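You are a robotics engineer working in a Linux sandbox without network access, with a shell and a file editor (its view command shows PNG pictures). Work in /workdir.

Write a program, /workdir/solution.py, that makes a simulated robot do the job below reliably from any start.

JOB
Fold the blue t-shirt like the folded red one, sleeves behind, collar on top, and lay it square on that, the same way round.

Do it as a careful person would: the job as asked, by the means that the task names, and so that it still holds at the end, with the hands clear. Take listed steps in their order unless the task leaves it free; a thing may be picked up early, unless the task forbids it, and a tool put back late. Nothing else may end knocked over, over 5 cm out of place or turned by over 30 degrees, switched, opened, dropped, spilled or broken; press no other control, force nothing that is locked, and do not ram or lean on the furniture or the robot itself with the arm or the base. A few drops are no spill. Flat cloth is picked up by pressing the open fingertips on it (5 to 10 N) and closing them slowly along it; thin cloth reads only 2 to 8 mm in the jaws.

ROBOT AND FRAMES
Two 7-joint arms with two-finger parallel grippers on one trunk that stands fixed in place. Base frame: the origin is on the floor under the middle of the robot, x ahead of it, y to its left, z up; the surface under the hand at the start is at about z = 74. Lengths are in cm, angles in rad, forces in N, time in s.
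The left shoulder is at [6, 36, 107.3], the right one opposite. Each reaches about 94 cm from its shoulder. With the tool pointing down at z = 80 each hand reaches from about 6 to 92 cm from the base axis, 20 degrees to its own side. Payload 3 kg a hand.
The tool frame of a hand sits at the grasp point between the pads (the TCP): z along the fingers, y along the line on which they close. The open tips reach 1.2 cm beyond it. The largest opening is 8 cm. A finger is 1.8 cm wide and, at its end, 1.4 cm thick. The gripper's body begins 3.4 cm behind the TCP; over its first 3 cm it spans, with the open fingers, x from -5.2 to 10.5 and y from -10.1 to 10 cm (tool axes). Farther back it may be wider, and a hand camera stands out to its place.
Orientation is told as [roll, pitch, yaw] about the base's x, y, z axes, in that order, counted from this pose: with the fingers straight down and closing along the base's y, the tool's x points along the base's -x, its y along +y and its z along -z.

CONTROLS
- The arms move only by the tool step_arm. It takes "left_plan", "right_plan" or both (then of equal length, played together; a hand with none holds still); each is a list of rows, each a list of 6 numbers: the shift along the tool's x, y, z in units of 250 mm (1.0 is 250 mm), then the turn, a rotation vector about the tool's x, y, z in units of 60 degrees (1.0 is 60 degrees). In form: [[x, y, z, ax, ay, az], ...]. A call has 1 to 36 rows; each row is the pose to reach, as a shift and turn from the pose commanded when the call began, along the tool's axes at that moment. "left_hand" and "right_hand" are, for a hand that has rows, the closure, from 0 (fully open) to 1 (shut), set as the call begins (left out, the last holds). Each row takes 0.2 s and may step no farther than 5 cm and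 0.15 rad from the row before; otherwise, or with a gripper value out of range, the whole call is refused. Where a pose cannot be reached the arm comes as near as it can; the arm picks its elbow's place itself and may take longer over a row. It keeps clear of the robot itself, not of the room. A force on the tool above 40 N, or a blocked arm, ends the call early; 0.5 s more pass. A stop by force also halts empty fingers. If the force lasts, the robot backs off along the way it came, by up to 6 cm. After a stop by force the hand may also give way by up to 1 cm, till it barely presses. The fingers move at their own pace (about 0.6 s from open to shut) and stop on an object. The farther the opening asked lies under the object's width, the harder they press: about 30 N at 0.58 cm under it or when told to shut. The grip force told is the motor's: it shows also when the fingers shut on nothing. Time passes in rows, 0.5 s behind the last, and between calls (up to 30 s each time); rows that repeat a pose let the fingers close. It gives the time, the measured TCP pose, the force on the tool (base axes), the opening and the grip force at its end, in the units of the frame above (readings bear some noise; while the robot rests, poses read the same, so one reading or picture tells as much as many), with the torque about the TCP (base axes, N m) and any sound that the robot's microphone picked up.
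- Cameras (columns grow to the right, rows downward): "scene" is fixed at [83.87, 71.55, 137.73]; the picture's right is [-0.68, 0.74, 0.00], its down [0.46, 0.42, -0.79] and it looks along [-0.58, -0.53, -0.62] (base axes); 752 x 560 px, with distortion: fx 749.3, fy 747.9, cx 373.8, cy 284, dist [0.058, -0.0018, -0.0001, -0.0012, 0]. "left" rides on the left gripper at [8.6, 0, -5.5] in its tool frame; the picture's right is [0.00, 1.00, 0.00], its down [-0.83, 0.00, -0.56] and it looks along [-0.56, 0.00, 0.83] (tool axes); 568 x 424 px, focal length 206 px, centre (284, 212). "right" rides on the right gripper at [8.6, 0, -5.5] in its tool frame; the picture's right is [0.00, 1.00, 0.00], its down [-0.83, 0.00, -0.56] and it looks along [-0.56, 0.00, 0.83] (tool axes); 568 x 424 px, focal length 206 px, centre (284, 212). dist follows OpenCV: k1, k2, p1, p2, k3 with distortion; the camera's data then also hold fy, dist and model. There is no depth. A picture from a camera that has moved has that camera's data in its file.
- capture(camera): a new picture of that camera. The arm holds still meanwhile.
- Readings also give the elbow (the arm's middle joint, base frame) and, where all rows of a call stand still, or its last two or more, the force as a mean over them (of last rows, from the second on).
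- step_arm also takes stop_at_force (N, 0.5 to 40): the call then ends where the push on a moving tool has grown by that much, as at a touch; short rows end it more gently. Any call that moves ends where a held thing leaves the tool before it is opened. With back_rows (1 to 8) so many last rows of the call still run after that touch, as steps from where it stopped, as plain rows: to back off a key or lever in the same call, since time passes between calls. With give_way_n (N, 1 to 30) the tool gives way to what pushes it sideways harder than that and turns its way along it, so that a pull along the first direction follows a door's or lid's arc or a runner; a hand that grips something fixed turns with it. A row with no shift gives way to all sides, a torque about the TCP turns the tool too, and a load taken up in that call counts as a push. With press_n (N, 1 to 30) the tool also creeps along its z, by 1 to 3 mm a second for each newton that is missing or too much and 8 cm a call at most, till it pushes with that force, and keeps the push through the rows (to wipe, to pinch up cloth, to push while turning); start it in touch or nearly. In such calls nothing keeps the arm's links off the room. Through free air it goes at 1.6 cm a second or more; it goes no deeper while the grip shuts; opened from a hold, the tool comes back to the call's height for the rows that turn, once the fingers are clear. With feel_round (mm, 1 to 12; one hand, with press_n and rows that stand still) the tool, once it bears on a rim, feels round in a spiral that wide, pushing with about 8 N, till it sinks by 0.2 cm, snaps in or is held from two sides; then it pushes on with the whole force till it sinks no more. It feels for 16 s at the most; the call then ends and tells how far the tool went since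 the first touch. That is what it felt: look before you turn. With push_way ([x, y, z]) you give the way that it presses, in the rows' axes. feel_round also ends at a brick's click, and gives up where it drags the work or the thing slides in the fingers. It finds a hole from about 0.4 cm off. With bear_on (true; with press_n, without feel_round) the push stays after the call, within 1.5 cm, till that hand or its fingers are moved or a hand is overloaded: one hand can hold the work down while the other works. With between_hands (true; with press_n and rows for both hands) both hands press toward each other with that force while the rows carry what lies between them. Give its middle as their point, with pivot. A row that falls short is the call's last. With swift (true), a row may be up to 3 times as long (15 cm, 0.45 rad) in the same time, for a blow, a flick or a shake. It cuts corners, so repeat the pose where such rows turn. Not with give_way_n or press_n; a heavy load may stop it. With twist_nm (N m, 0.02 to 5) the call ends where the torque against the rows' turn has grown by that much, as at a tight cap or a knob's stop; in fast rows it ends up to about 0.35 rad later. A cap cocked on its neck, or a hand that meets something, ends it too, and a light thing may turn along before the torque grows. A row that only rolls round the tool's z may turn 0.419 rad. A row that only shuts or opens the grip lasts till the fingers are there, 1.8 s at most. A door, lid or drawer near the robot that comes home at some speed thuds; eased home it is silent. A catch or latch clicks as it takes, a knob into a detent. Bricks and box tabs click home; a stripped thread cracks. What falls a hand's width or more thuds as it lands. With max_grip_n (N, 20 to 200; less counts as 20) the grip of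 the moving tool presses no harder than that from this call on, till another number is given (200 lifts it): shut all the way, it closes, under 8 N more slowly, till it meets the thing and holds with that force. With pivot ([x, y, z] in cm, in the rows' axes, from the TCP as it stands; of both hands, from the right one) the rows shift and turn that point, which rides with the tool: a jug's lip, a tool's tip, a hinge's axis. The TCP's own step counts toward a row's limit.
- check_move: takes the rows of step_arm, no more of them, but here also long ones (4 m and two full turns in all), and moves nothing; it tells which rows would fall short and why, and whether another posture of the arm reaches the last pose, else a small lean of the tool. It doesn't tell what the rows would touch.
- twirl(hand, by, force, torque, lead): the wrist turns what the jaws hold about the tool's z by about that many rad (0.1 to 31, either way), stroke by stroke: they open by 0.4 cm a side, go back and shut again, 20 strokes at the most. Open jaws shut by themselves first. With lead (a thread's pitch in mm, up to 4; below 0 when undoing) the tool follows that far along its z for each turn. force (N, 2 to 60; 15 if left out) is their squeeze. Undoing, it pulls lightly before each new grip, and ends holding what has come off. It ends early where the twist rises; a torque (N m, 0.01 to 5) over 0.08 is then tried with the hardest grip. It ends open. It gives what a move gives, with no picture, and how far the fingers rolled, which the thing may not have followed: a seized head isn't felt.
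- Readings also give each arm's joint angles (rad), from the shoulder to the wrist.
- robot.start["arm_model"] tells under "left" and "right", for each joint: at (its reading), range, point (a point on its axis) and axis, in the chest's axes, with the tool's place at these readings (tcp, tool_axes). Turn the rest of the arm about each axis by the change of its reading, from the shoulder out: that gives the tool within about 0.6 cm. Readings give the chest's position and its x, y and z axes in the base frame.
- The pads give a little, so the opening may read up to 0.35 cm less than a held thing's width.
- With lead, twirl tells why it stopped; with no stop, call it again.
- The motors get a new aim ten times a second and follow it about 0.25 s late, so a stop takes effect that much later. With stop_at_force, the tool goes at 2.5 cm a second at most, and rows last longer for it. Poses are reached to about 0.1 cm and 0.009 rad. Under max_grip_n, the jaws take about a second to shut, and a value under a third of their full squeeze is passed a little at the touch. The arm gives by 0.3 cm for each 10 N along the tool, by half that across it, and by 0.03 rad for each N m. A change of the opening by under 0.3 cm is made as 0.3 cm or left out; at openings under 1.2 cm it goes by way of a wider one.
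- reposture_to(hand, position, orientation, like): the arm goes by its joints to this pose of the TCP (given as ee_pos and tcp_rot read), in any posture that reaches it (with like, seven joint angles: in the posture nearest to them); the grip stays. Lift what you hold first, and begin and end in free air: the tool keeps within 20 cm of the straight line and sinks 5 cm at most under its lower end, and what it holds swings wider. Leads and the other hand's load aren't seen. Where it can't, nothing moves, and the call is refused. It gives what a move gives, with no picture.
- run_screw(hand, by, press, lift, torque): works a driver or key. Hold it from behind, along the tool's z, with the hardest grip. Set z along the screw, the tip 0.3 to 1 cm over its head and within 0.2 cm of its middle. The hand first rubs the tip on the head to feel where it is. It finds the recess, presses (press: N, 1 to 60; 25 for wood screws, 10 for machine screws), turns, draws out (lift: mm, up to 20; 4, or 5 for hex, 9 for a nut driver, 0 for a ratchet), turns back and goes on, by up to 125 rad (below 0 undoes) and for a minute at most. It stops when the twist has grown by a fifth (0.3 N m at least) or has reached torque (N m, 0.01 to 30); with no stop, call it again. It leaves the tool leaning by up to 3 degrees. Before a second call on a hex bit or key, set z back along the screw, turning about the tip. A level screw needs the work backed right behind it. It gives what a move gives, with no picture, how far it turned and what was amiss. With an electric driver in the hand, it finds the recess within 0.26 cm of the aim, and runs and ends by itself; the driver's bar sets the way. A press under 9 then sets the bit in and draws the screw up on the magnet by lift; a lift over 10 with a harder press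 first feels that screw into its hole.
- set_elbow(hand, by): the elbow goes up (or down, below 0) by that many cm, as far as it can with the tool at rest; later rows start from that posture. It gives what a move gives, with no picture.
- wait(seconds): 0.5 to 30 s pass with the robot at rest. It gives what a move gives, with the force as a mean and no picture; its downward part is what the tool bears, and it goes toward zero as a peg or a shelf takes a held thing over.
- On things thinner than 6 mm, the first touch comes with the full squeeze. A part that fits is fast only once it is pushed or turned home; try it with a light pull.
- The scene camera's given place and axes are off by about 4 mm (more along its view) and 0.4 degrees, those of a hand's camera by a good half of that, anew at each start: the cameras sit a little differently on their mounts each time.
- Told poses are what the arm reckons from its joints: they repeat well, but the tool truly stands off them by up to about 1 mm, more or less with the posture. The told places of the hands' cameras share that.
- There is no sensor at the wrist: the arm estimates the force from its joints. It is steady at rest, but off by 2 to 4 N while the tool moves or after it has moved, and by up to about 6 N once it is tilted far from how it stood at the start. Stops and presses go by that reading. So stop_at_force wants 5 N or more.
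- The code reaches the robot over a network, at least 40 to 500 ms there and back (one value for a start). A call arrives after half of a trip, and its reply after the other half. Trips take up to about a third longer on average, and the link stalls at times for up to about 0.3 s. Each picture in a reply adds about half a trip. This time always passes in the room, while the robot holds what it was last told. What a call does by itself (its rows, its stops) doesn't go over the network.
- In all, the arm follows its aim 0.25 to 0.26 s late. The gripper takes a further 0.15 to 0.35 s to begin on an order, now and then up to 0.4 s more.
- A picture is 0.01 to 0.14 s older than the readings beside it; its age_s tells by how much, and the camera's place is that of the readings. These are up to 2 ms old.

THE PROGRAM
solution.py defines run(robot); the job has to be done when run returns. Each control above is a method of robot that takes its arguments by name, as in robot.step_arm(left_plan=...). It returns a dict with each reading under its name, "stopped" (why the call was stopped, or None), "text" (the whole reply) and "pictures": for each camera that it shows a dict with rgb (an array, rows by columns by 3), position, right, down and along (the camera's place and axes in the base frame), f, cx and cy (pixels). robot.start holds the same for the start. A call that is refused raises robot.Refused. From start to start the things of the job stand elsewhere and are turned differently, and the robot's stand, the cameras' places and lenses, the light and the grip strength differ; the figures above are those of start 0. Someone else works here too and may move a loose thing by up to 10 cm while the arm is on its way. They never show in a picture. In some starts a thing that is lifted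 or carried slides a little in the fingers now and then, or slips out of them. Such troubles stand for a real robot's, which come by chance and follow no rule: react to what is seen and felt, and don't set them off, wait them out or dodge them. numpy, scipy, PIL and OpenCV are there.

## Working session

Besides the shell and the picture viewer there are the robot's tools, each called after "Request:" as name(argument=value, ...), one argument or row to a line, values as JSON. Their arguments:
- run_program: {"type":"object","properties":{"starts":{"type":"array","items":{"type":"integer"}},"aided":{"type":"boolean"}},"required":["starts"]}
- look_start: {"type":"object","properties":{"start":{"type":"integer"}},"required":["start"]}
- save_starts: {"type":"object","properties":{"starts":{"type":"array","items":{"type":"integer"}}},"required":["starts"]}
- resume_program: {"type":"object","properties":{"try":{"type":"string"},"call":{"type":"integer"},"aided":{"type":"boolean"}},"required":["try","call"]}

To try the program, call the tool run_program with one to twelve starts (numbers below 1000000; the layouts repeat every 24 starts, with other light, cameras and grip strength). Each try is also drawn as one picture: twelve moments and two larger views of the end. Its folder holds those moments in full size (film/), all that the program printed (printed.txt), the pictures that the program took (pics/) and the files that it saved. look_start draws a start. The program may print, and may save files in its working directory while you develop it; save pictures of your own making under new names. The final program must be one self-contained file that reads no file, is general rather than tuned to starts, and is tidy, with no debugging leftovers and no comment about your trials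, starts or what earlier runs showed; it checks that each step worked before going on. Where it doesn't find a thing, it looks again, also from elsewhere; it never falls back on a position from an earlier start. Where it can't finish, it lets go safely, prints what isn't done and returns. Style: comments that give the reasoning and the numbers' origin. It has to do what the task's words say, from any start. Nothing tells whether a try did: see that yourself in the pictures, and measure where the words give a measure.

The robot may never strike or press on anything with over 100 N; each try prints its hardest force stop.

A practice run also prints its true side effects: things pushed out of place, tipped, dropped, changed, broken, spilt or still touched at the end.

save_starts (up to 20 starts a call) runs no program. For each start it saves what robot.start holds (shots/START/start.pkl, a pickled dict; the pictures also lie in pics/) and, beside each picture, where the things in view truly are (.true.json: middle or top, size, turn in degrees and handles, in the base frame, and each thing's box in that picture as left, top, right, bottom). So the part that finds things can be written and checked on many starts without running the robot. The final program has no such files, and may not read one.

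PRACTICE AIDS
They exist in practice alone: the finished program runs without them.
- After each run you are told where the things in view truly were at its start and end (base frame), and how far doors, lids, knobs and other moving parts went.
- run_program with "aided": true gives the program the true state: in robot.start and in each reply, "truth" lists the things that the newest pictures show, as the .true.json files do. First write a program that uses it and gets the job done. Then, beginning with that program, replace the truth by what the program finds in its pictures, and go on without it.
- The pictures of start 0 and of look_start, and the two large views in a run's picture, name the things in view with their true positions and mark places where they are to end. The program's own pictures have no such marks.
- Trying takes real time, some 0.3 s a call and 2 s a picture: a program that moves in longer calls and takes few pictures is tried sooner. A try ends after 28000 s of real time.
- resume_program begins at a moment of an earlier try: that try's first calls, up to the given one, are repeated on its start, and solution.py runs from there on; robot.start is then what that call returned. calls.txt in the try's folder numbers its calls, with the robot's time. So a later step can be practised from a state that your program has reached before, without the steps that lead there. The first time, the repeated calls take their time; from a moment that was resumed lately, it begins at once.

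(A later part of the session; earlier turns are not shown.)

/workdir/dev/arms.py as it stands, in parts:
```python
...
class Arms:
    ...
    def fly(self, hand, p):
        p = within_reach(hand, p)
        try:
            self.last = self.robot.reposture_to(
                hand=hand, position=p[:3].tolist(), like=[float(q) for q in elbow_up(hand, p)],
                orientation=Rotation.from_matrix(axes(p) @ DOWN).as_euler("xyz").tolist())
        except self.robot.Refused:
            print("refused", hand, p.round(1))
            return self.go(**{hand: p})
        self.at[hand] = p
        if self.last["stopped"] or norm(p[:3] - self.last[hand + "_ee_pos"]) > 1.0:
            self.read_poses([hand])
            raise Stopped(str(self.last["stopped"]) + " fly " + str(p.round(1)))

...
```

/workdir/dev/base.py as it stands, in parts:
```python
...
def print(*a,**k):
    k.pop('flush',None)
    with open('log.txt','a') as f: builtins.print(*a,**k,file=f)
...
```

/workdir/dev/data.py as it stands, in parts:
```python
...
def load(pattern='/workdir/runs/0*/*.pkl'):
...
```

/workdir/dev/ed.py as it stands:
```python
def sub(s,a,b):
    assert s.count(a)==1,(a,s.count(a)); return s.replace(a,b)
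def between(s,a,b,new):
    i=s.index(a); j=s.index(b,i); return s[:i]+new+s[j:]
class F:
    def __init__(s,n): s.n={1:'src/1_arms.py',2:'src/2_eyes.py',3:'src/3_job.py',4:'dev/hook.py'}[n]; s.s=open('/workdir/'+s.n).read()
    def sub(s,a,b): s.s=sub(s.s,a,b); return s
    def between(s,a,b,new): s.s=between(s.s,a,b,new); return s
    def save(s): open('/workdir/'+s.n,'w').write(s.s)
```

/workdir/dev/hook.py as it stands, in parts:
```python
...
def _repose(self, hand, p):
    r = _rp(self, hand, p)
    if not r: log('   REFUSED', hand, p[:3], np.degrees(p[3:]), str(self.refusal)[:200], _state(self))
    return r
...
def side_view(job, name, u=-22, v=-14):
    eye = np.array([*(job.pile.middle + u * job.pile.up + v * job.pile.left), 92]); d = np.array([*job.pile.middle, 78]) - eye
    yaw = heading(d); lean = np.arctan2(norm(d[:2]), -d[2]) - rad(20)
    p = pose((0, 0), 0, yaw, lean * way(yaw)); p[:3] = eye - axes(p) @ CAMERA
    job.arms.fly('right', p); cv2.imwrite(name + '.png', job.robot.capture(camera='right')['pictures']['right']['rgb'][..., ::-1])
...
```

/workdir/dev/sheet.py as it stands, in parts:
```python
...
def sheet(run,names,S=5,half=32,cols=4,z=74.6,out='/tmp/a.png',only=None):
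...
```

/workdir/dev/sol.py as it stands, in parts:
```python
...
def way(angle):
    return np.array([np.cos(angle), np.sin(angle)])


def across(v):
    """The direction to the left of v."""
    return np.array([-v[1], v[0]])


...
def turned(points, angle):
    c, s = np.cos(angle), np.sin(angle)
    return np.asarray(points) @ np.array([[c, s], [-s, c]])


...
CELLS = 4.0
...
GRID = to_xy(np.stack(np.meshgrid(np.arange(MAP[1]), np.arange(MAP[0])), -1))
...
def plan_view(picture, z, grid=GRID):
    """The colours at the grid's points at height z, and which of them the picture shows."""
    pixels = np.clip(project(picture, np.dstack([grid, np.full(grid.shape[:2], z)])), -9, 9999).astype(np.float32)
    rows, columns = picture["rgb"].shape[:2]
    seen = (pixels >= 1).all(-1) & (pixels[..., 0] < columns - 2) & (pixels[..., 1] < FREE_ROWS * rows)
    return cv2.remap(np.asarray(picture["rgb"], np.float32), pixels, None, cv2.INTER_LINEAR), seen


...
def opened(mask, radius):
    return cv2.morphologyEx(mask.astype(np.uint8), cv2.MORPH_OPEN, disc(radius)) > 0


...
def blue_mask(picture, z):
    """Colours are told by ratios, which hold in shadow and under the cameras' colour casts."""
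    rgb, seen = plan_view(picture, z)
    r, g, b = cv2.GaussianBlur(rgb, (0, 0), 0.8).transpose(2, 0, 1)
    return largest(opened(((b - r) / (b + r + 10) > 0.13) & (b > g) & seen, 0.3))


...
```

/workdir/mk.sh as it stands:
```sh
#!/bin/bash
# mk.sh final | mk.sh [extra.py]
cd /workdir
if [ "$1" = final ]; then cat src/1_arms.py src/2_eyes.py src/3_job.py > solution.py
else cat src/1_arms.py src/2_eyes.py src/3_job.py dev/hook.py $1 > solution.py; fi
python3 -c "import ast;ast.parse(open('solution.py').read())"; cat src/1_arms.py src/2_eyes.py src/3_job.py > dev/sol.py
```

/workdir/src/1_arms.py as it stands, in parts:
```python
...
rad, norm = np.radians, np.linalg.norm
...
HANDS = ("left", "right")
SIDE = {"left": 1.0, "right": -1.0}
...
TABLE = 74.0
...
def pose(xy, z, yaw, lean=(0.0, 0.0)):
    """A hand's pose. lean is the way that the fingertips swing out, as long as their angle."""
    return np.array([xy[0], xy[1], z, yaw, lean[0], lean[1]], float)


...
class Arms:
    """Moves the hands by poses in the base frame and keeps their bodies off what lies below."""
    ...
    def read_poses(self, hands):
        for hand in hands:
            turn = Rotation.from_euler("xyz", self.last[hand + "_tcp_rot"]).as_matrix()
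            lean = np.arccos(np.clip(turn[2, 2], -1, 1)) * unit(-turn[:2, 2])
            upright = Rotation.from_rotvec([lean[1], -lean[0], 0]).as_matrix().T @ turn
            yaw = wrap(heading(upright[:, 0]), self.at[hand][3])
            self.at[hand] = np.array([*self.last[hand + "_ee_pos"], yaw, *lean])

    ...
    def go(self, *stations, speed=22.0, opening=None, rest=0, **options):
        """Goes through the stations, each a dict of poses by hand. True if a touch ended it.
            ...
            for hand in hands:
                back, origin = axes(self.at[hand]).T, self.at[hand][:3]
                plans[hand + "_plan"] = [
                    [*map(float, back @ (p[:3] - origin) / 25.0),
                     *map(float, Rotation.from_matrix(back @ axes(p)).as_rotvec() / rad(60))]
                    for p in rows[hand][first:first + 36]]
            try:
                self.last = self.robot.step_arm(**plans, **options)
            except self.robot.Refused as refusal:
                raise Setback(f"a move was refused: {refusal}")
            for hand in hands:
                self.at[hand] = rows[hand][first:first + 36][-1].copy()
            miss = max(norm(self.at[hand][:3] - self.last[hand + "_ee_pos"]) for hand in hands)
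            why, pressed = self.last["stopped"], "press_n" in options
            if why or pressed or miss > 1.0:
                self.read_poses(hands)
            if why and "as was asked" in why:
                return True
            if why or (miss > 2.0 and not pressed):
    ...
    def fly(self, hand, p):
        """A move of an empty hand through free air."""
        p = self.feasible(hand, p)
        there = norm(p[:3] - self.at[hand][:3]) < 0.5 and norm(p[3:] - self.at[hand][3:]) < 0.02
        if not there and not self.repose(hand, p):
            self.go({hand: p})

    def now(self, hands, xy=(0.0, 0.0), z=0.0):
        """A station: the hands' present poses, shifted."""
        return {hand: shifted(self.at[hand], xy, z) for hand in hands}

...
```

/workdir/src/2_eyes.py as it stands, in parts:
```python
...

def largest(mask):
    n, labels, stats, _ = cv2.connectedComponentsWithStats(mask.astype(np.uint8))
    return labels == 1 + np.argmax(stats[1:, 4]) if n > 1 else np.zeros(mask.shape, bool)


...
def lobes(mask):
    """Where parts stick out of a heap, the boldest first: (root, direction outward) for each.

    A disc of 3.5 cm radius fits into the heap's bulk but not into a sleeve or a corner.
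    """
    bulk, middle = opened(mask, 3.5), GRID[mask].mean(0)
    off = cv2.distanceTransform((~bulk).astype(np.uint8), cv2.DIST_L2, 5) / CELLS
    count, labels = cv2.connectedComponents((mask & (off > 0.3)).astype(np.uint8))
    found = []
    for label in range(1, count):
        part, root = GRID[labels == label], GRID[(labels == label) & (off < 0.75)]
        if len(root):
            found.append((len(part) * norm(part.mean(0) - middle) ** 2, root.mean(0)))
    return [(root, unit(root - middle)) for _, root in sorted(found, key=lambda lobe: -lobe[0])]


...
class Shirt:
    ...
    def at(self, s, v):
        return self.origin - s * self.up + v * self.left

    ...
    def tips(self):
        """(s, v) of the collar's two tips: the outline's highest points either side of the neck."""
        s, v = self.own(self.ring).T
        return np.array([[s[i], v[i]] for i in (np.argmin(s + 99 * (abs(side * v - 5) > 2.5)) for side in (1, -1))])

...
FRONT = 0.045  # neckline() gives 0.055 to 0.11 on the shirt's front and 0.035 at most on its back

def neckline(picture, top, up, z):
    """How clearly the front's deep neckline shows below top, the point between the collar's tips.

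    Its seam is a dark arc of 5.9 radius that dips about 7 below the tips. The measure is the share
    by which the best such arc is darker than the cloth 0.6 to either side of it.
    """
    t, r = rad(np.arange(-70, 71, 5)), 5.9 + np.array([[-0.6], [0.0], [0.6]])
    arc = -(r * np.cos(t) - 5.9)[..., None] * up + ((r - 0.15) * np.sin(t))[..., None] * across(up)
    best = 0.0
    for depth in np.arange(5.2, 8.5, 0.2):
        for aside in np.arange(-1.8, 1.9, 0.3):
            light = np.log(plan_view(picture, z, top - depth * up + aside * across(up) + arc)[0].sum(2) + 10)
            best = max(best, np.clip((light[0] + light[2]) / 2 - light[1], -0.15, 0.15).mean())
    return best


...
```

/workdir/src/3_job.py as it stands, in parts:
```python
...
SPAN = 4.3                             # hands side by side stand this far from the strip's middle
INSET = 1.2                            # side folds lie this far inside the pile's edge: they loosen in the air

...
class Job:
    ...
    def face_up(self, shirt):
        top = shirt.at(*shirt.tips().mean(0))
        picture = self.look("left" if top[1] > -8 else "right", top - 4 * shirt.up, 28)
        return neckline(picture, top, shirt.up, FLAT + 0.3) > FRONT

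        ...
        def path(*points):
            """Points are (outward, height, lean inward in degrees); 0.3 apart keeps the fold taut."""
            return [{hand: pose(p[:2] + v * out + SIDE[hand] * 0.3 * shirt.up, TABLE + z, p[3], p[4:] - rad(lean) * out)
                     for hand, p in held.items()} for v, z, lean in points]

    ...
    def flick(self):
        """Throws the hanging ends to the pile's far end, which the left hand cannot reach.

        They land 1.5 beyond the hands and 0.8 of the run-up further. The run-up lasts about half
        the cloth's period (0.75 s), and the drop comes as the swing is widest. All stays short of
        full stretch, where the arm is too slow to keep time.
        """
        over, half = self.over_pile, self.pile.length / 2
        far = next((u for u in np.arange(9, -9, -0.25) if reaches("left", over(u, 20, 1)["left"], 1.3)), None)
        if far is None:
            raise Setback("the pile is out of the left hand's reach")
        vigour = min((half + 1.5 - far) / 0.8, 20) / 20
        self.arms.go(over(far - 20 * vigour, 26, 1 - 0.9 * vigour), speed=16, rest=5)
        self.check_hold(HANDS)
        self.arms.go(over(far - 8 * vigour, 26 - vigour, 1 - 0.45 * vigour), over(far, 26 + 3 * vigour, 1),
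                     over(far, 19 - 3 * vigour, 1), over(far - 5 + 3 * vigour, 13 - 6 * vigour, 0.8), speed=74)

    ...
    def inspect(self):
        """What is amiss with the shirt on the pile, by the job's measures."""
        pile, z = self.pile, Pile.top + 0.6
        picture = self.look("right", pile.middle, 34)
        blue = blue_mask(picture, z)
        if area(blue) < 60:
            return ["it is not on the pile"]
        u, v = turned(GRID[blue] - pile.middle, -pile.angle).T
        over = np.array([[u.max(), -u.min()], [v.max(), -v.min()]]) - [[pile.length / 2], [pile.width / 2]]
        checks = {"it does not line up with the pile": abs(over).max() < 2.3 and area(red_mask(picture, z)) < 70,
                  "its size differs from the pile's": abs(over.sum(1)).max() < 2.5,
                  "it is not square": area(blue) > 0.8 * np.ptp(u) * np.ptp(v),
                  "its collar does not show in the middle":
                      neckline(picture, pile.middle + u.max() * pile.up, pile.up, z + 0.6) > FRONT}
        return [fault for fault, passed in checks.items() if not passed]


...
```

View /tmp/m.png

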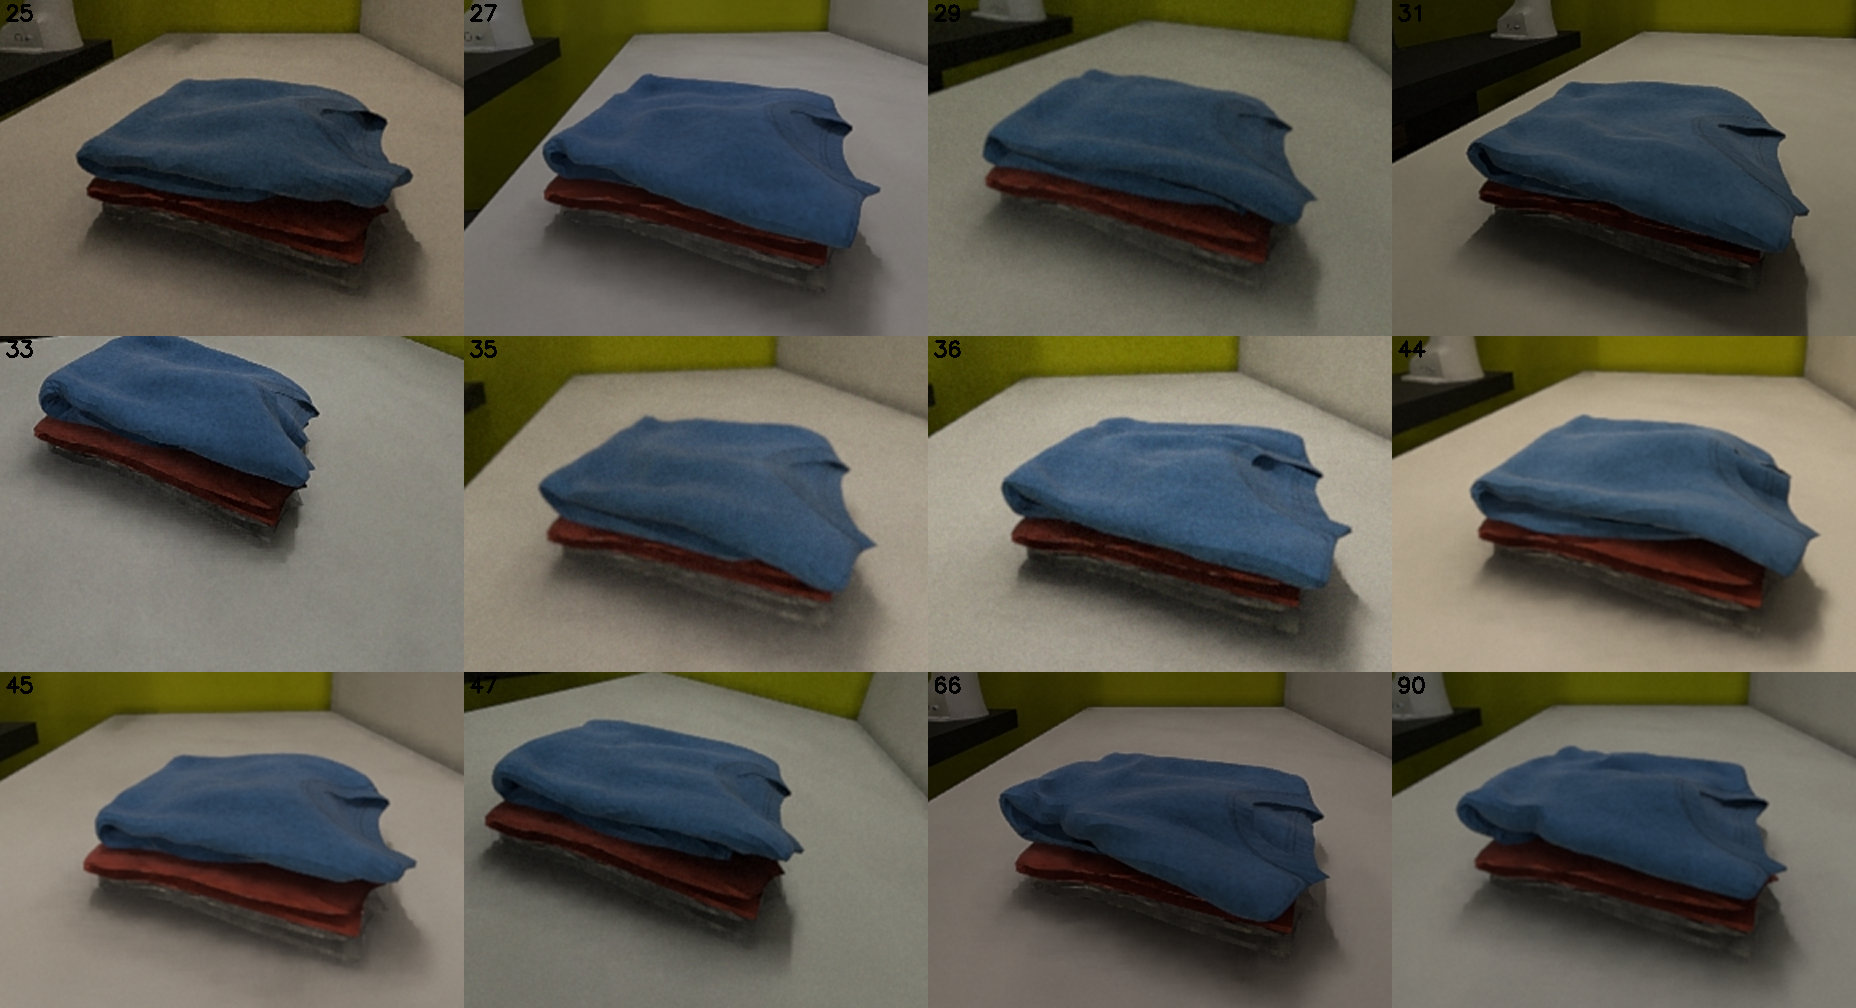

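```bash
cd /workdir && grep -n -B6 -A3 "SETBACK" runs/053_start36/log.txt | cut -c1-260; grep -h -A1 "folded\|tips" runs/053_start{33,44,45,31}/log.txt | cut -c1-220 | grep -v "^--" | grep -v "^p\|stack"; python3 - <<'E'
import sys; sys.path.insert(0,'/workdir/dev')
from sheet import *
sheet('053',['end'],S=16,half=15,cols=4,z=79.5,only=[44,33,66,45])
E
```

```text
6-p4 left t 19.7 top 81.1 own [[61.9, -6.2, 74.2], [64.1, -0.5, 74.2], [60.3, 1.6, 75.0], [67.4, -10.1, 74.1]] neck [72.1, -1.5, 75.5]
7-lay_by_ends
8-   pinch L[68.9, 7.7, 76.1] y-9 l[0, 0] w0.30 R[42.0, -36.0, 106.0] y0 l[0, 0] w8.02
9-trail_line
10-p5 right t 43.5 top 84.8 own [[61.1, 7.4, 74.2], [61.2, 10.3, 76.3], [56.8, 15.4, 77.8], [53.4, 2.9, 74.6]] neck [46.7, 9.0, 77.3]
11-   pinch L[37.9, 17.4, 84.8] y-180 l[-7, 4] w0.23 R[59.4, 7.6, 76.0] y59 l[0, 0] w0.34
12:SETBACK an arm fell short ['lay_by_ends', 'lay_away', 'hang', 'go']
13-   at L[37.9, 17.4, 87.6] y-180 l[-7, 5] w0.23 R[59.4, 7.5, 79.7] y59 l[0, 0] w0.30 elbow [10.29, 31.71, 139.41] F [-0.3, 0.5, 0.4] [-0.5, -0.9, 0.7]
14-set_down
15-p6 left t 79.3 top 83.4 own [[65.1, 18.9, 74.2], [67.7, 18.5, 74.1], [74.7, 20.2, 74.1], [58.1, 20.8, 74.1]] neck [67.9, 13.1, 75.0]
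   folded -1 8.15
   L [13.6, 20.5, 23.4, 21.2, 15.8, 15.7, 15.5, 15.3, 15.2, 15.5] R [8.0, 8.2, 8.1, 8.3, 8.5, 8.6, 8.5, 8.7, 8.9, 8.3] origin [86.8, 15.6] -2.41 end 42.96
   folded 1 7.86
   L [6.8, 7.0, 7.1, 7.0, 7.4, 7.5, 7.7, 7.6, 7.7, 7.8] R [8.2, 8.3, 8.4, 8.3, 8.4, 8.5, 8.6, 8.7, 8.6, 8.2] origin [86.7, 16.1] -1.57 end 42.96
   tips [[0.2, 5.6], [-0.2, -5.3]]
   folded -1 8.21
   L [12.3, 19.5, 20.9, 17.4, 15.9, 15.7, 15.7, 15.5, 15.6, 15.1] R [8.0, 8.0, 8.2, 8.2, 8.4, 8.3, 8.6, 8.8, 9.2, 9.2] origin [86.1, 16.0] -3.11 end 42.72
   folded 1 7.95
   L [6.9, 7.8, 8.1, 8.7, 9.1, 9.4, 9.5, 9.9, 10.1, 10.3] R [7.6, 7.5, 7.4, 7.3, 7.2, 6.8, 6.7, 6.6, 6.8, 6.4] origin [85.7, 16.2] 1.43 end 42.86
   tips [[0.1, 4.3], [-0.1, -4.7]]
   folded -1 8.12
   L [12.4, 18.9, 18.4, 17.9, 16.2, 15.9, 15.6, 15.4, 15.3, 15.3] R [7.8, 7.5, 7.7, 7.6, 7.6, 7.5, 7.7, 7.8, 8.0, 8.4] origin [85.7, 19.7] 1.11 end 42.79
   folded 1 8.52
   L [8.3, 8.6, 8.2, 8.1, 7.9, 8.0, 8.2, 8.0, 8.1, 8.0] R [7.3, 7.2, 6.8, 6.9, 7.1, 7.2, 7.6, 7.8, 8.3, 8.5] origin [85.6, 19.6] 1.52 end 43.14
   tips [[-0.0, 4.4], [0.0, -6.0]]
   folded -1 8.29
   L [15.9, 19.8, 19.5, 19.6, 15.8, 15.7, 15.6, 15.5, 15.4, 15.3] R [7.6, 7.7, 7.8, 7.7, 7.8, 7.7, 7.7, 7.5, 7.6, 7.7] origin [85.8, 14.8] -1.36 end 43.28
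   folded 1 8.88
   L [9.1, 9.0, 9.2, 9.0, 9.2, 9.1, 9.3, 9.3, 9.2, 9.4] R [8.4, 8.2, 7.8, 7.8, 7.6, 7.6, 7.5, 7.5, 7.3, 7.3] origin [85.8, 14.6] -0.63 end 43.03
   tips [[0.1, 4.6], [-0.1, -5.8]]
```

View /tmp/a.png

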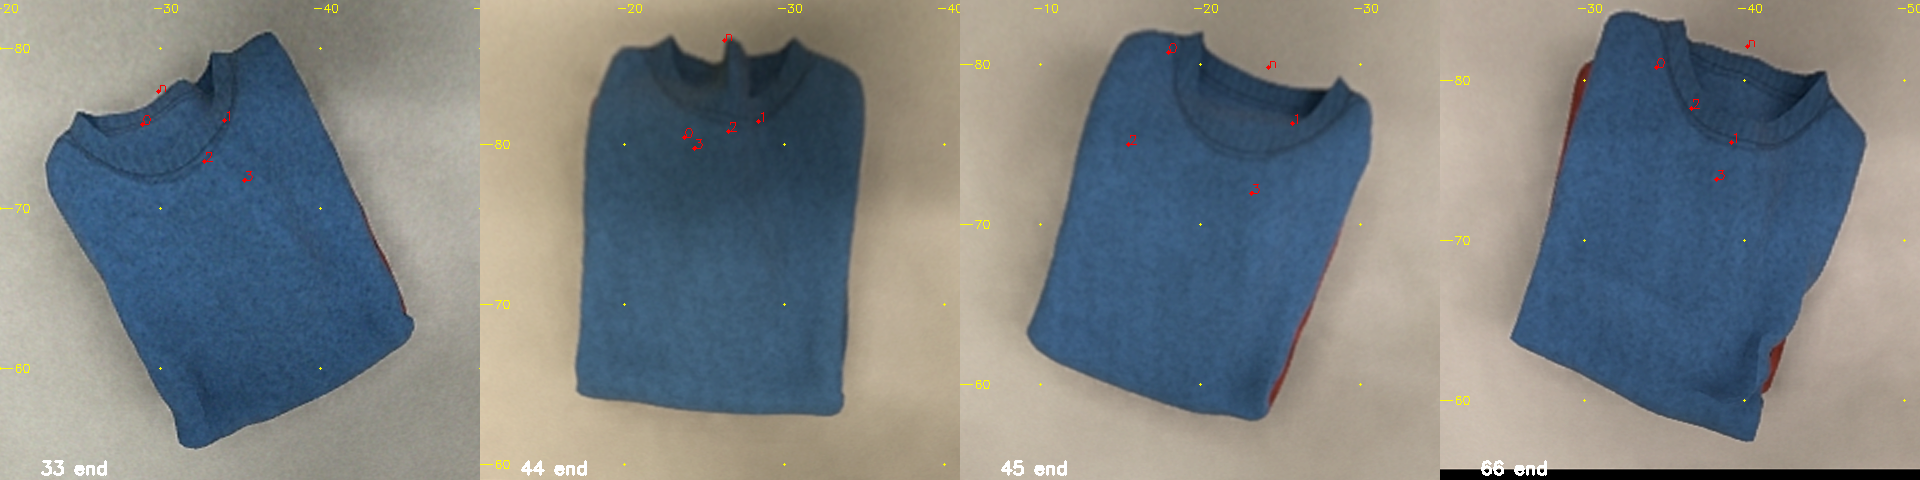

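```bash
cd /workdir && sed -n 14,26p runs/053_start36/calls.txt | cut -c1-420; cat dev/data.py | head -40; cat dev/ik.py | head -60
```

```text
14 22.9 s step_arm
15 25.1 s step_arm
16 27.3 s step_arm
17 33.1 s step_arm
18 35.0 s step_arm
19 40.4 s step_arm
20 43.5 s reposture_to
21 43.6 s capture
22 45.2 s reposture_to
23 47.2 s step_arm
24 49.4 s step_arm
25 55.7 s step_arm
26 56.7 s step_arm
import sys,glob,pickle,re; sys.path.insert(0,'/workdir/dev')
from sol import *
def load(pattern='/workdir/runs/0*/*.pkl'):
    out=[]; seen=set()
    for f in sorted(glob.glob(pattern), key=lambda f:(f.rsplit('/',1)[0],len(f),f)):
        try: p=pickle.load(open(f,'rb'))
        except Exception: continue
        if not isinstance(p,dict) or 'rgb' not in p or 'dist' in p or not p.get('truth'): continue
        t=[t for t in p['truth'] if t['name'].startswith('blue')]
        if not t or 'own_corners' not in t[0]: continue
        t=t[0]
        if t['centre'][2]>77.5 or t['top_z']>83: continue
        for k in('position','along','right','down'): p[k]=np.asarray(p[k],float)
        d=(p['position'][2]-74)
        if d<30: continue
        key=str(np.round(t['own_corners']))
        m=blue_mask(p,74.5)
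        if area(m)<300 or not wholly_seen(m,p,74.5) or key in seen: continue
        seen.add(key); out.append((f[14:-4],p,t,m))
    return out
if __name__=='__main__':
    D=load(); pickle.dump(D,open('/tmp/D.pkl','wb')); print(len(D))
    import collections; print(collections.Counter(d[0][:3] for d in D))
import sys,pickle,glob; sys.path.insert(0,'/workdir/dev')
from sol import *
from scipy.optimize import least_squares
M=pickle.load(open(sorted(glob.glob('/workdir/shots/*/start.pkl'))[0],'rb'))['arm_model']
def fk(hand,q):
    m=M[hand]; R=np.eye(3); t=np.zeros(3); pts=[]
    for a,p,ax,v in zip(m['at'],m['point'],m['axis'],q):
        p=np.array(p); pts.append(R@p+t); r=Rotation.from_rotvec(unit(ax)*(v-a)).as_matrix()
        t=R@(p-r@p)+t; R=R@r
    return np.array(pts+[R@np.array(m['tcp'])+t])+[0,0,107.3], R@np.array(m['tool_axes']).T
def ik(hand,p,like=None,w=0.02):
    like=np.array(elbow_up(hand,p) if like is None else like); lo,hi=np.array(M[hand]['range']).T; A=axes(p)
    def f(q):
        P,R=fk(hand,q); return np.r_[P[-1]-p[:3],20*Rotation.from_matrix(R.T@A).as_rotvec(),w*(q-like)]
    r=least_squares(f,np.clip(like,lo+.01,hi-.01),bounds=(lo,hi)); return r.x,norm(r.fun[:6])
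def spheres(hand,q):
    P,R=fk(hand,q); z=R[:,2]; S=[]
    for a,b,r in((P[1],P[3],6.5),(P[3],P[4],6),(P[4],P[6]-10.7*z,5),(P[6]-17*z,P[6],4.6),(P[7]-7*z-7*R[:,1],P[7]-7*z+7*R[:,1],3.3)):
        S+=[np.r_[a+(b-a)*k,r] for k in np.linspace(0,1,9)]
    return np.array(S)
def gap(ql,qr):
    a,b=spheres('left',ql),spheres('right',qr); d=norm(a[:,None,:3]-b[:,:3],axis=2)-a[:,3:]-b[:,3]; i,j=np.unravel_index(d.argmin(),d.shape); return round(d.min(),1),int(i//9),int(j//9)
class FakeArms(Arms):
    def __init__(s): s.ground=lambda p: np.full(len(p),TABLE); s.at={h:pose((42,SIDE[h]*36),106,0) for h in HANDS}
def fakejob(n):
    import json; L=json.load(open('/workdir/dev/layouts.json'))[n%24]
    j=Job.__new__(Job); j.arms=FakeArms(); j.edge,j.wall=L['edge'],L['wall']; p=j.pile=Pile.__new__(Pile)
    p.middle=np.array(L['pile'][:2]); p.angle=rad(L['yaw']); p.up=way(p.angle); p.left=across(p.up); p.length,p.width=22.6,18.8
    j.arms.ground = lambda xy: np.where(p.distance(xy) < 1, Pile.top, TABLE)
    rim = p.corners()[:, 1].max(); y = min(max(17, min(rim + 26, 27), rim + 16.5), j.wall - 33); j.hem = np.array([max(j.edge + 3, 44.5 - max(y - 17, 0)), y])
    return j
```

```bash
cd /workdir && cat > dev/x14.py <<'E'
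def run(robot):
    arms = Arms(robot); arms.at['left'][3] = rad(-180); arms.read_poses(HANDS)
    st = {hand: pose((57, 17 + SIDE[hand] * 12), TABLE + 38, y) for hand, y in (('left', rad(-50)), ('right', rad(30)))}
    try: arms.go(arms.now(HANDS, z=12), st)
    except Setback as s: print('SB', s)
    print(arms.last['stopped']); print(arms.last['text'][:900])
E
./mk.sh dev/x14.py
```

```text
(no output)
```

Request:
resume_program(
  try="053_start36",
  call=25,
  aided=true,
)

```text
start 36: the program ran to its end; ended at 58 s after 2 calls; force stops 0; side effects: wash tee is still touched; picture: runs/054_start36/film.png
truly, at the start (base frame, cm): blue t-shirt middle [66.1, -3.3, 76.8], its own corners (two of the hem, then the upper outer ends) [[61.9, -6.2, 74.2], [64.1, -0.5, 74.2], [60.3, 1.6, 75.0], [67.4, -10.1, 74.1]], the middle of its top edge [72.1, -1.5, 75.5], 20% lying open; folded red t-shirt middle [74.7, -28.1, 77.1], turned -112.0 degrees; folded cream t-shirt middle [75.6, -27.6, 75.0], turned -115.0 degrees
truly, at the end (base frame, cm): blue t-shirt middle [47.4, 12.8, 79.8], its own corners (two of the hem, then the upper outer ends) [[61.5, 7.4, 75.7], [62.2, 8.9, 82.5], [57.1, 13.8, 81.8], [49.3, 3.9, 74.5]], the middle of its top edge [44.8, 10.8, 78.0], 21% lying open; folded red t-shirt middle [74.7, -28.1, 77.1], turned -112.0 degrees; folded cream t-shirt middle [75.6, -27.6, 75.0], turned -115.0 degrees
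SB an arm fell short
None
clock: 57.8
left_ee_pos: [37.9, 17.51, 89.59]
left_tcp_rot: [-0.077, -0.122, -3.136]
left_ft_force: [0.5, 0.8, -0.4]
left_torque: [-0.14, -0.14, 0.05]
left_width: 0.23
left_grip_force: 29.5
left_joint angles: [0.005, -0.154, 0.543, 2.721, 0.119, 0.7, -2.702]
left_elbow: [8.1, 31.71, 139.59]
left hand out of reach, approached as far as the arm can: row 2 (row 2: the arm would meet the other arm; short by 3.2 cm and 0.0 rad)
right_ee_pos: [59.4, 7.54, 83.66]
right_tcp_rot: [0.0, 0.0, 1.045]
right_ft_force: [-1.7, 0.7, -0.4]
right_torque: [-0.05, -0.2, -0.02]
right_width: 0.3
right_grip_force: 13.3
right_joint angles: [0.49, 0.737, 0.227, 1.628, -0.213, 0.801, -0.237]
right_elbow: [29.11, -21.58, 125.3]
left joints allow a turn about the tool's z of: [0.873, 0.0]
right joints allow a turn about the tool's z of: [1.571, -3.84]
chest position: [0.01, 0.01, 107.29]
chest axes: [[1.0, 0.0001, -
```

```bash
cd /workdir && cat > /tmp/t.py <<'E'
import sys,glob,pickle,re; sys.path.insert(0,'/workdir/dev')
from sol import *
def nl(picture, top, up, z, R):
    t, r = rad(np.arange(-70, 71, 5)), R + np.array([[-0.6], [0.0], [0.6]])
    arc = -(r * np.cos(t) - R)[..., None] * up + ((r - 0.15) * np.sin(t))[..., None] * across(up)
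    best = 0.0
    for depth in np.arange(5.2, 8.5, 0.2):
        for aside in np.arange(-1.8, 1.9, 0.3):
            light = np.log(plan_view(picture, z, top - depth * up + aside * across(up) + arc)[0].sum(2) + 10)
            best = max(best, np.clip((light[0] + light[2]) / 2 - light[1], -0.15, 0.15).mean())
    return best
for f in sorted(glob.glob('runs/05[0-3]*/end.pkl')):
    p=pickle.load(open(f,'rb'))
    for k in('position','along','right','down'): p[k]=np.asarray(p[k],float)
    red=[x for x in p['truth'] if 'red' in x['name']]
    if not red: continue
    a=rad(red[0]['yaw']+90); c=np.array(red[0]['centre'][:2]); m=blue_mask(p,78.8)
    if not m.any(): continue
    u=turned(GRID[m]-c,-a)[:,0].max()
    print(f[5:16],[round(nl(p,c+u*way(a),way(a),79.4,R),3) for R in (4.7,5.3,5.9)], 'wrong way', [round(nl(p,c-u*way(a),-way(a),79.4,R),3) for R in (4.7,5.3,5.9)])
E
python3 /tmp/t.py
```

```text
050_start0/ [np.float32(0.078), np.float32(0.101), np.float32(0.117)] wrong way [np.float32(0.015), np.float32(0.011), np.float32(0.012)]
050_start1/ [np.float32(0.02), np.float32(0.016), np.float32(0.019)] wrong way [np.float32(0.037), np.float32(0.037), np.float32(0.029)]
050_start11 [np.float32(0.101), np.float32(0.104), np.float32(0.074)] wrong way [np.float32(0.033), np.float32(0.03), np.float32(0.032)]
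050_start12 [np.float32(0.086), np.float32(0.079), np.float32(0.086)] wrong way [np.float32(0.025), np.float32(0.024), np.float32(0.026)]
050_start18 [np.float32(0.107), np.float32(0.079), np.float32(0.064)] wrong way [np.float32(0.028), np.float32(0.028), np.float32(0.031)]
050_start2/ [np.float32(0.093), np.float32(0.104), np.float32(0.123)] wrong way [np.float32(0.024), np.float32(0.025), np.float32(0.026)]
050_start23 [np.float32(0.089), np.float32(0.088), np.float32(0.114)] wrong way [np.float32(0.026), np.float32(0.027), np.float32(0.036)]
050_start24 [np.float32(0.077), np.float32(0.098), np.float32(0.117)] wrong way [np.float32(0.016), np.float32(0.017), np.float32(0.02)]
050_start3/ [np.float32(0.078), np.float32(0.094), np.float32(0.122)] wrong way [np.float32(0.032), np.float32(0.029), np.float32(0.027)]
050_start42 [np.float32(0.084), np.float32(0.079), np.float32(0.11)] wrong way [np.float32(0.036), np.float32(0.035), np.float32(0.027)]
053_start25 [np.float32(0.087), np.float32(0.114), np.float32(0.108)] wrong way [np.float32(0.02), np.float32(0.022), np.float32(0.022)]
053_start27 [np.float32(0.08), np.float32(0.093), np.float32(0.114)] wrong way [np.float32(0.021), np.float32(0.022), np.float32(0.019)]
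053_start29 [np.float32(0.074), np.float32(0.077), np.float32(0.1)] wrong way [np.float32(0.023), np.float32(0.02), np.float32(0.021)]
053_start31 [np.float32(0.087), np.float32(0.117), np.float32(0.116)] wrong way [np.float32(0.017), np.float32(0.019), np.float32(0.019)]
053_start33 [np.float32(0.088), np.float32(0.105), np.float32(0.111)] wrong way [np.float32(0.024), np.float32(0.026), np.float32(0.026)]
053_start35 [np.float32(0.077), np.float32(0.091), np.float32(0.103)] wrong way [np.float32(0.02), np.float32(0.019), np.float32(0.018)]
053_start36 [np.float32(0.075), np.float32(0.092), np.float32(0.067)] wrong way [np.float32(0.018), np.float32(0.019), np.float32(0.022)]
053_start44 [np.float32(0.059), np.float32(0.088), np.float32(0.038)] wrong way [np.float32(0.018), np.float32(0.02), np.float32(0.018)]
053_start45 [np.float32(0.083), np.float32(0.099), np.float32(0.1)] wrong way [np.float32(0.018), np.float32(0.024), np.float32(0.026)]
053_start47 [np.float32(0.093), np.float32(0.107), np.float32(0.09)] wrong way [np.float32(0.028), np.float32(0.03), np.float32(0.029)]
053_start66 [np.float32(0.075), np.float32(0.07), np.float32(0.045)] wrong way [np.float32(0.021), np.float32(0.03), np.float32(0.028)]
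053_start90 [np.float32(0.072), np.float32(0.096), np.float32(0.098)] wrong way [np.float32(0.019), np.float32(0.013), np.float32(0.015)]
```

```bash
cd /workdir && for d in runs/053_*; do echo $d $(grep -E "^p[0-9]+ " $d/log.txt | tail -6 | awk '{print $1":"$6}'); done; cat > /tmp/t.py <<'E'
import sys,glob,pickle,re; sys.path.insert(0,'/workdir/dev')
from sol import *
for f in sorted(glob.glob('runs/0[45]*/end.pkl')):
    p=pickle.load(open(f,'rb'))
    for k in('position','along','right','down'): p[k]=np.asarray(p[k],float)
    m=blue_mask(p,78.8)
    if not m.any(): continue
    print(f[5:16],[round(float((cv2.distanceTransform((~opened(m,r)).astype(np.uint8), cv2.DIST_L2, 5) / CELLS)[m].max()),1) for r in (1.5,2,2.5)],end=' | ')
E
python3 /tmp/t.py
```

```text
runs/053_start25 p9:77.4 p10:77.4 p11:76.3 p12:76.8 p13:76.8 p14:82.5
runs/053_start27 p7:76.3 p8:76.3 p9:76.7 p10:77.7 p11:77.7 p12:82.0
runs/053_start29 p7:76.6 p8:76.6 p9:76.6 p10:77.2 p11:77.2 p12:81.7
runs/053_start31 p12:76.8 p13:76.8 p14:76.8 p15:76.5 p16:76.5 p17:81.4
runs/053_start33 p7:76.3 p8:76.3 p9:76.5 p10:77.2 p11:77.2 p12:83.0
runs/053_start35 p7:75.9 p8:75.9 p9:76.6 p10:77.1 p11:77.1 p12:81.7
runs/053_start36 p10:77.0 p11:77.0 p12:77.0 p13:77.0 p14:77.0 p15:81.8
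runs/053_start44 p10:76.9 p11:76.9 p12:76.9 p13:77.3 p14:77.3 p15:82.6
runs/053_start45 p10:76.9 p11:76.9 p12:76.9 p13:77.0 p14:77.0 p15:82.2
runs/053_start47 p8:76.0 p9:76.0 p10:76.2 p11:76.7 p12:76.7 p13:81.5
runs/053_start66 p7:76.4 p8:76.4 p9:76.4 p10:77.1 p11:77.1 p12:82.4
runs/053_start90 p7:76.0 p8:76.0 p9:76.5 p10:77.4 p11:77.4 p12:82.4
040_start5/ [0.3, 0.5, 0.5] | 041_start19 [0.5, 0.5, 0.5] | 041_start2/ [0.5, 0.7, 0.8] | 041_start23 [0.5, 0.7, 0.7] | 041_start7/ [0.3, 0.5, 0.7] | 044_start19 [0.5, 0.5, 0.5] | 045_start19 [0.5, 0.7, 1.0] | 048_start12 [0.5, 0.8, 0.9] | 048_start14 [0.3, 0.5, 0.9] | 048_start18 [0.5, 1.0, 1.2] | 048_start2/ [0.5, 0.8, 0.9] | 048_start21 [0.5, 0.5, 0.8] | 048_start23 [0.5, 0.5, 0.7] | 048_start3/ [0.5, 0.8, 1.0] | 048_start5/ [0.5, 0.7, 0.7] | 048_start7/ [0.5, 0.5, 0.7] | 048_start9/ [0.5, 0.8, 0.9] | 050_start0/ [0.5, 0.8, 1.0] | 050_start1/ [0.5, 0.7, 0.9] | 050_start11 [0.8, 1.0, 1.2] | 050_start12 [0.8, 1.0, 1.2] | 050_start18 [0.5, 0.5, 1.0] | 050_start2/ [0.5, 0.8, 0.8] | 050_start23 [0.5, 0.7, 0.7] | 050_start24 [0.7, 1.0, 1.2] | 050_start3/ [0.5, 1.0, 1.2] | 050_start42 [0.5, 0.7, 0.8] | 053_start25 [0.7, 0.9, 0.9] | 053_start27 [0.7, 0.7, 0.9] | 053_start29 [0.3, 0.5, 0.7] | 053_start31 [0.5, 0.7, 0.9] | 053_start33 [0.5, 0.8, 1.0] | 053_start35 [0.8, 1.0, 1.3] | 053_start36 [0.5, 0.7, 0.9] | 053_start44 [0.8, 0.8, 0.9] | 053_start45 [0.5, 0.7, 0.8] | 053_start47 [0.5, 0.7, 0.7] | 053_start66 [0.5, 0.9, 1.1] | 053_start90 [0.7, 0.9, 0.9] | 
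```

```bash
cd /workdir && python3 - <<'E'
import sys; sys.path.insert(0,'dev')
from ed import *
F(1).sub('''        except self.robot.Refused as refusal:
            self.refusal = refusal
            return False''','''        except self.robot.Refused:
            return False''').save()
F(4).sub("str(self.refusal)[:200], ","").save()
f=F(2)
f.sub('''def neckline(picture, top, up, z):''','''def neckline(picture, top, up, z, radius):''')
f.sub('''Its seam is a dark arc of 5.9 radius that dips about 7 below the tips. The measure is the share
    by which the best such arc is darker than the cloth 0.6 to either side of it.''','''Its seam is a dark arc that dips about 7 below the tips; its radius is 5.9 on the flat shirt and
    5.3 on the folded one. The measure is the share by which the best such arc is darker than the
    cloth 0.6 to either side of it.''')
f.sub("5.9 + np.array([[-0.6], [0.0], [0.6]])","radius + np.array([[-0.6], [0.0], [0.6]])")
f.sub("-(r * np.cos(t) - 5.9)","-(r * np.cos(t) - radius)")
f.sub('''def largest(mask):''','''def distance_to(mask):
    return cv2.distanceTransform((~mask).astype(np.uint8), cv2.DIST_L2, 5) / CELLS


def largest(mask):''')
f.sub('''    bulk, middle = opened(mask, 3.5), GRID[mask].mean(0)
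    off = cv2.distanceTransform((~bulk).astype(np.uint8), cv2.DIST_L2, 5) / CELLS
''','''    off, middle = distance_to(opened(mask, 3.5)), GRID[mask].mean(0)
''')
f.save()
f=F(3)
f.sub("INSET = 1.2 ","INSET = 0.9 ")
f.sub("FLAT + 0.3) > FRONT","FLAT + 0.3, 5.9) > FRONT")
f.sub("pile.up, z + 0.6) > FRONT","pile.up, z + 0.6, 5.3) > FRONT")
f.sub('''                  "its collar does not''','''                  "a part sticks out": distance_to(opened(blue, 2.0))[blue].max() < 1.5,
                  "its collar does not''')
f.sub('''over(far, 26 + 3 * vigour, 1),
                     over(far, 19 - 3 * vigour, 1), over(far - 5 + 3 * vigour, 13 - 6 * vigour, 0.8), speed=74)''','''over(far, 26, 1),
                     over(far, 19 - 7 * vigour, 1), over(far - 5 + 3 * vigour, 13 - 6 * vigour, 0.8), speed=74)''')
f.save()
E
cat > dev/x15.py <<'E'
_in2 = Job.inspect
def _in3(self):
    global LIMIT
    LIMIT = 1e9
    _in2(self); side_view(self, 'w0', 6, -26)
    arms, pile = self.arms, self.pile
    def P(u, z): return pose(pile.middle + u * pile.up, pile.top + z, pile.angle)
    arms.fly('right', P(-6, 14))
    for u in (-6, -1, 4):
        arms.go({'right': P(u, 8)}, opening=7)
        arms.go({'right': P(u, 4.5)}, speed=10)
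        arms.go(arms.now(['right']), rest=7, press_n=10)
        log('  pat', u, arms.last['right_ee_pos'])
        arms.go({'right': P(u, 8)}, speed=10)
    _in2(self); side_view(self, 'w1', 6, -26)
    return []
Job.inspect = _in3
E
./mk.sh dev/x15.py
```

```text
(no output)
```

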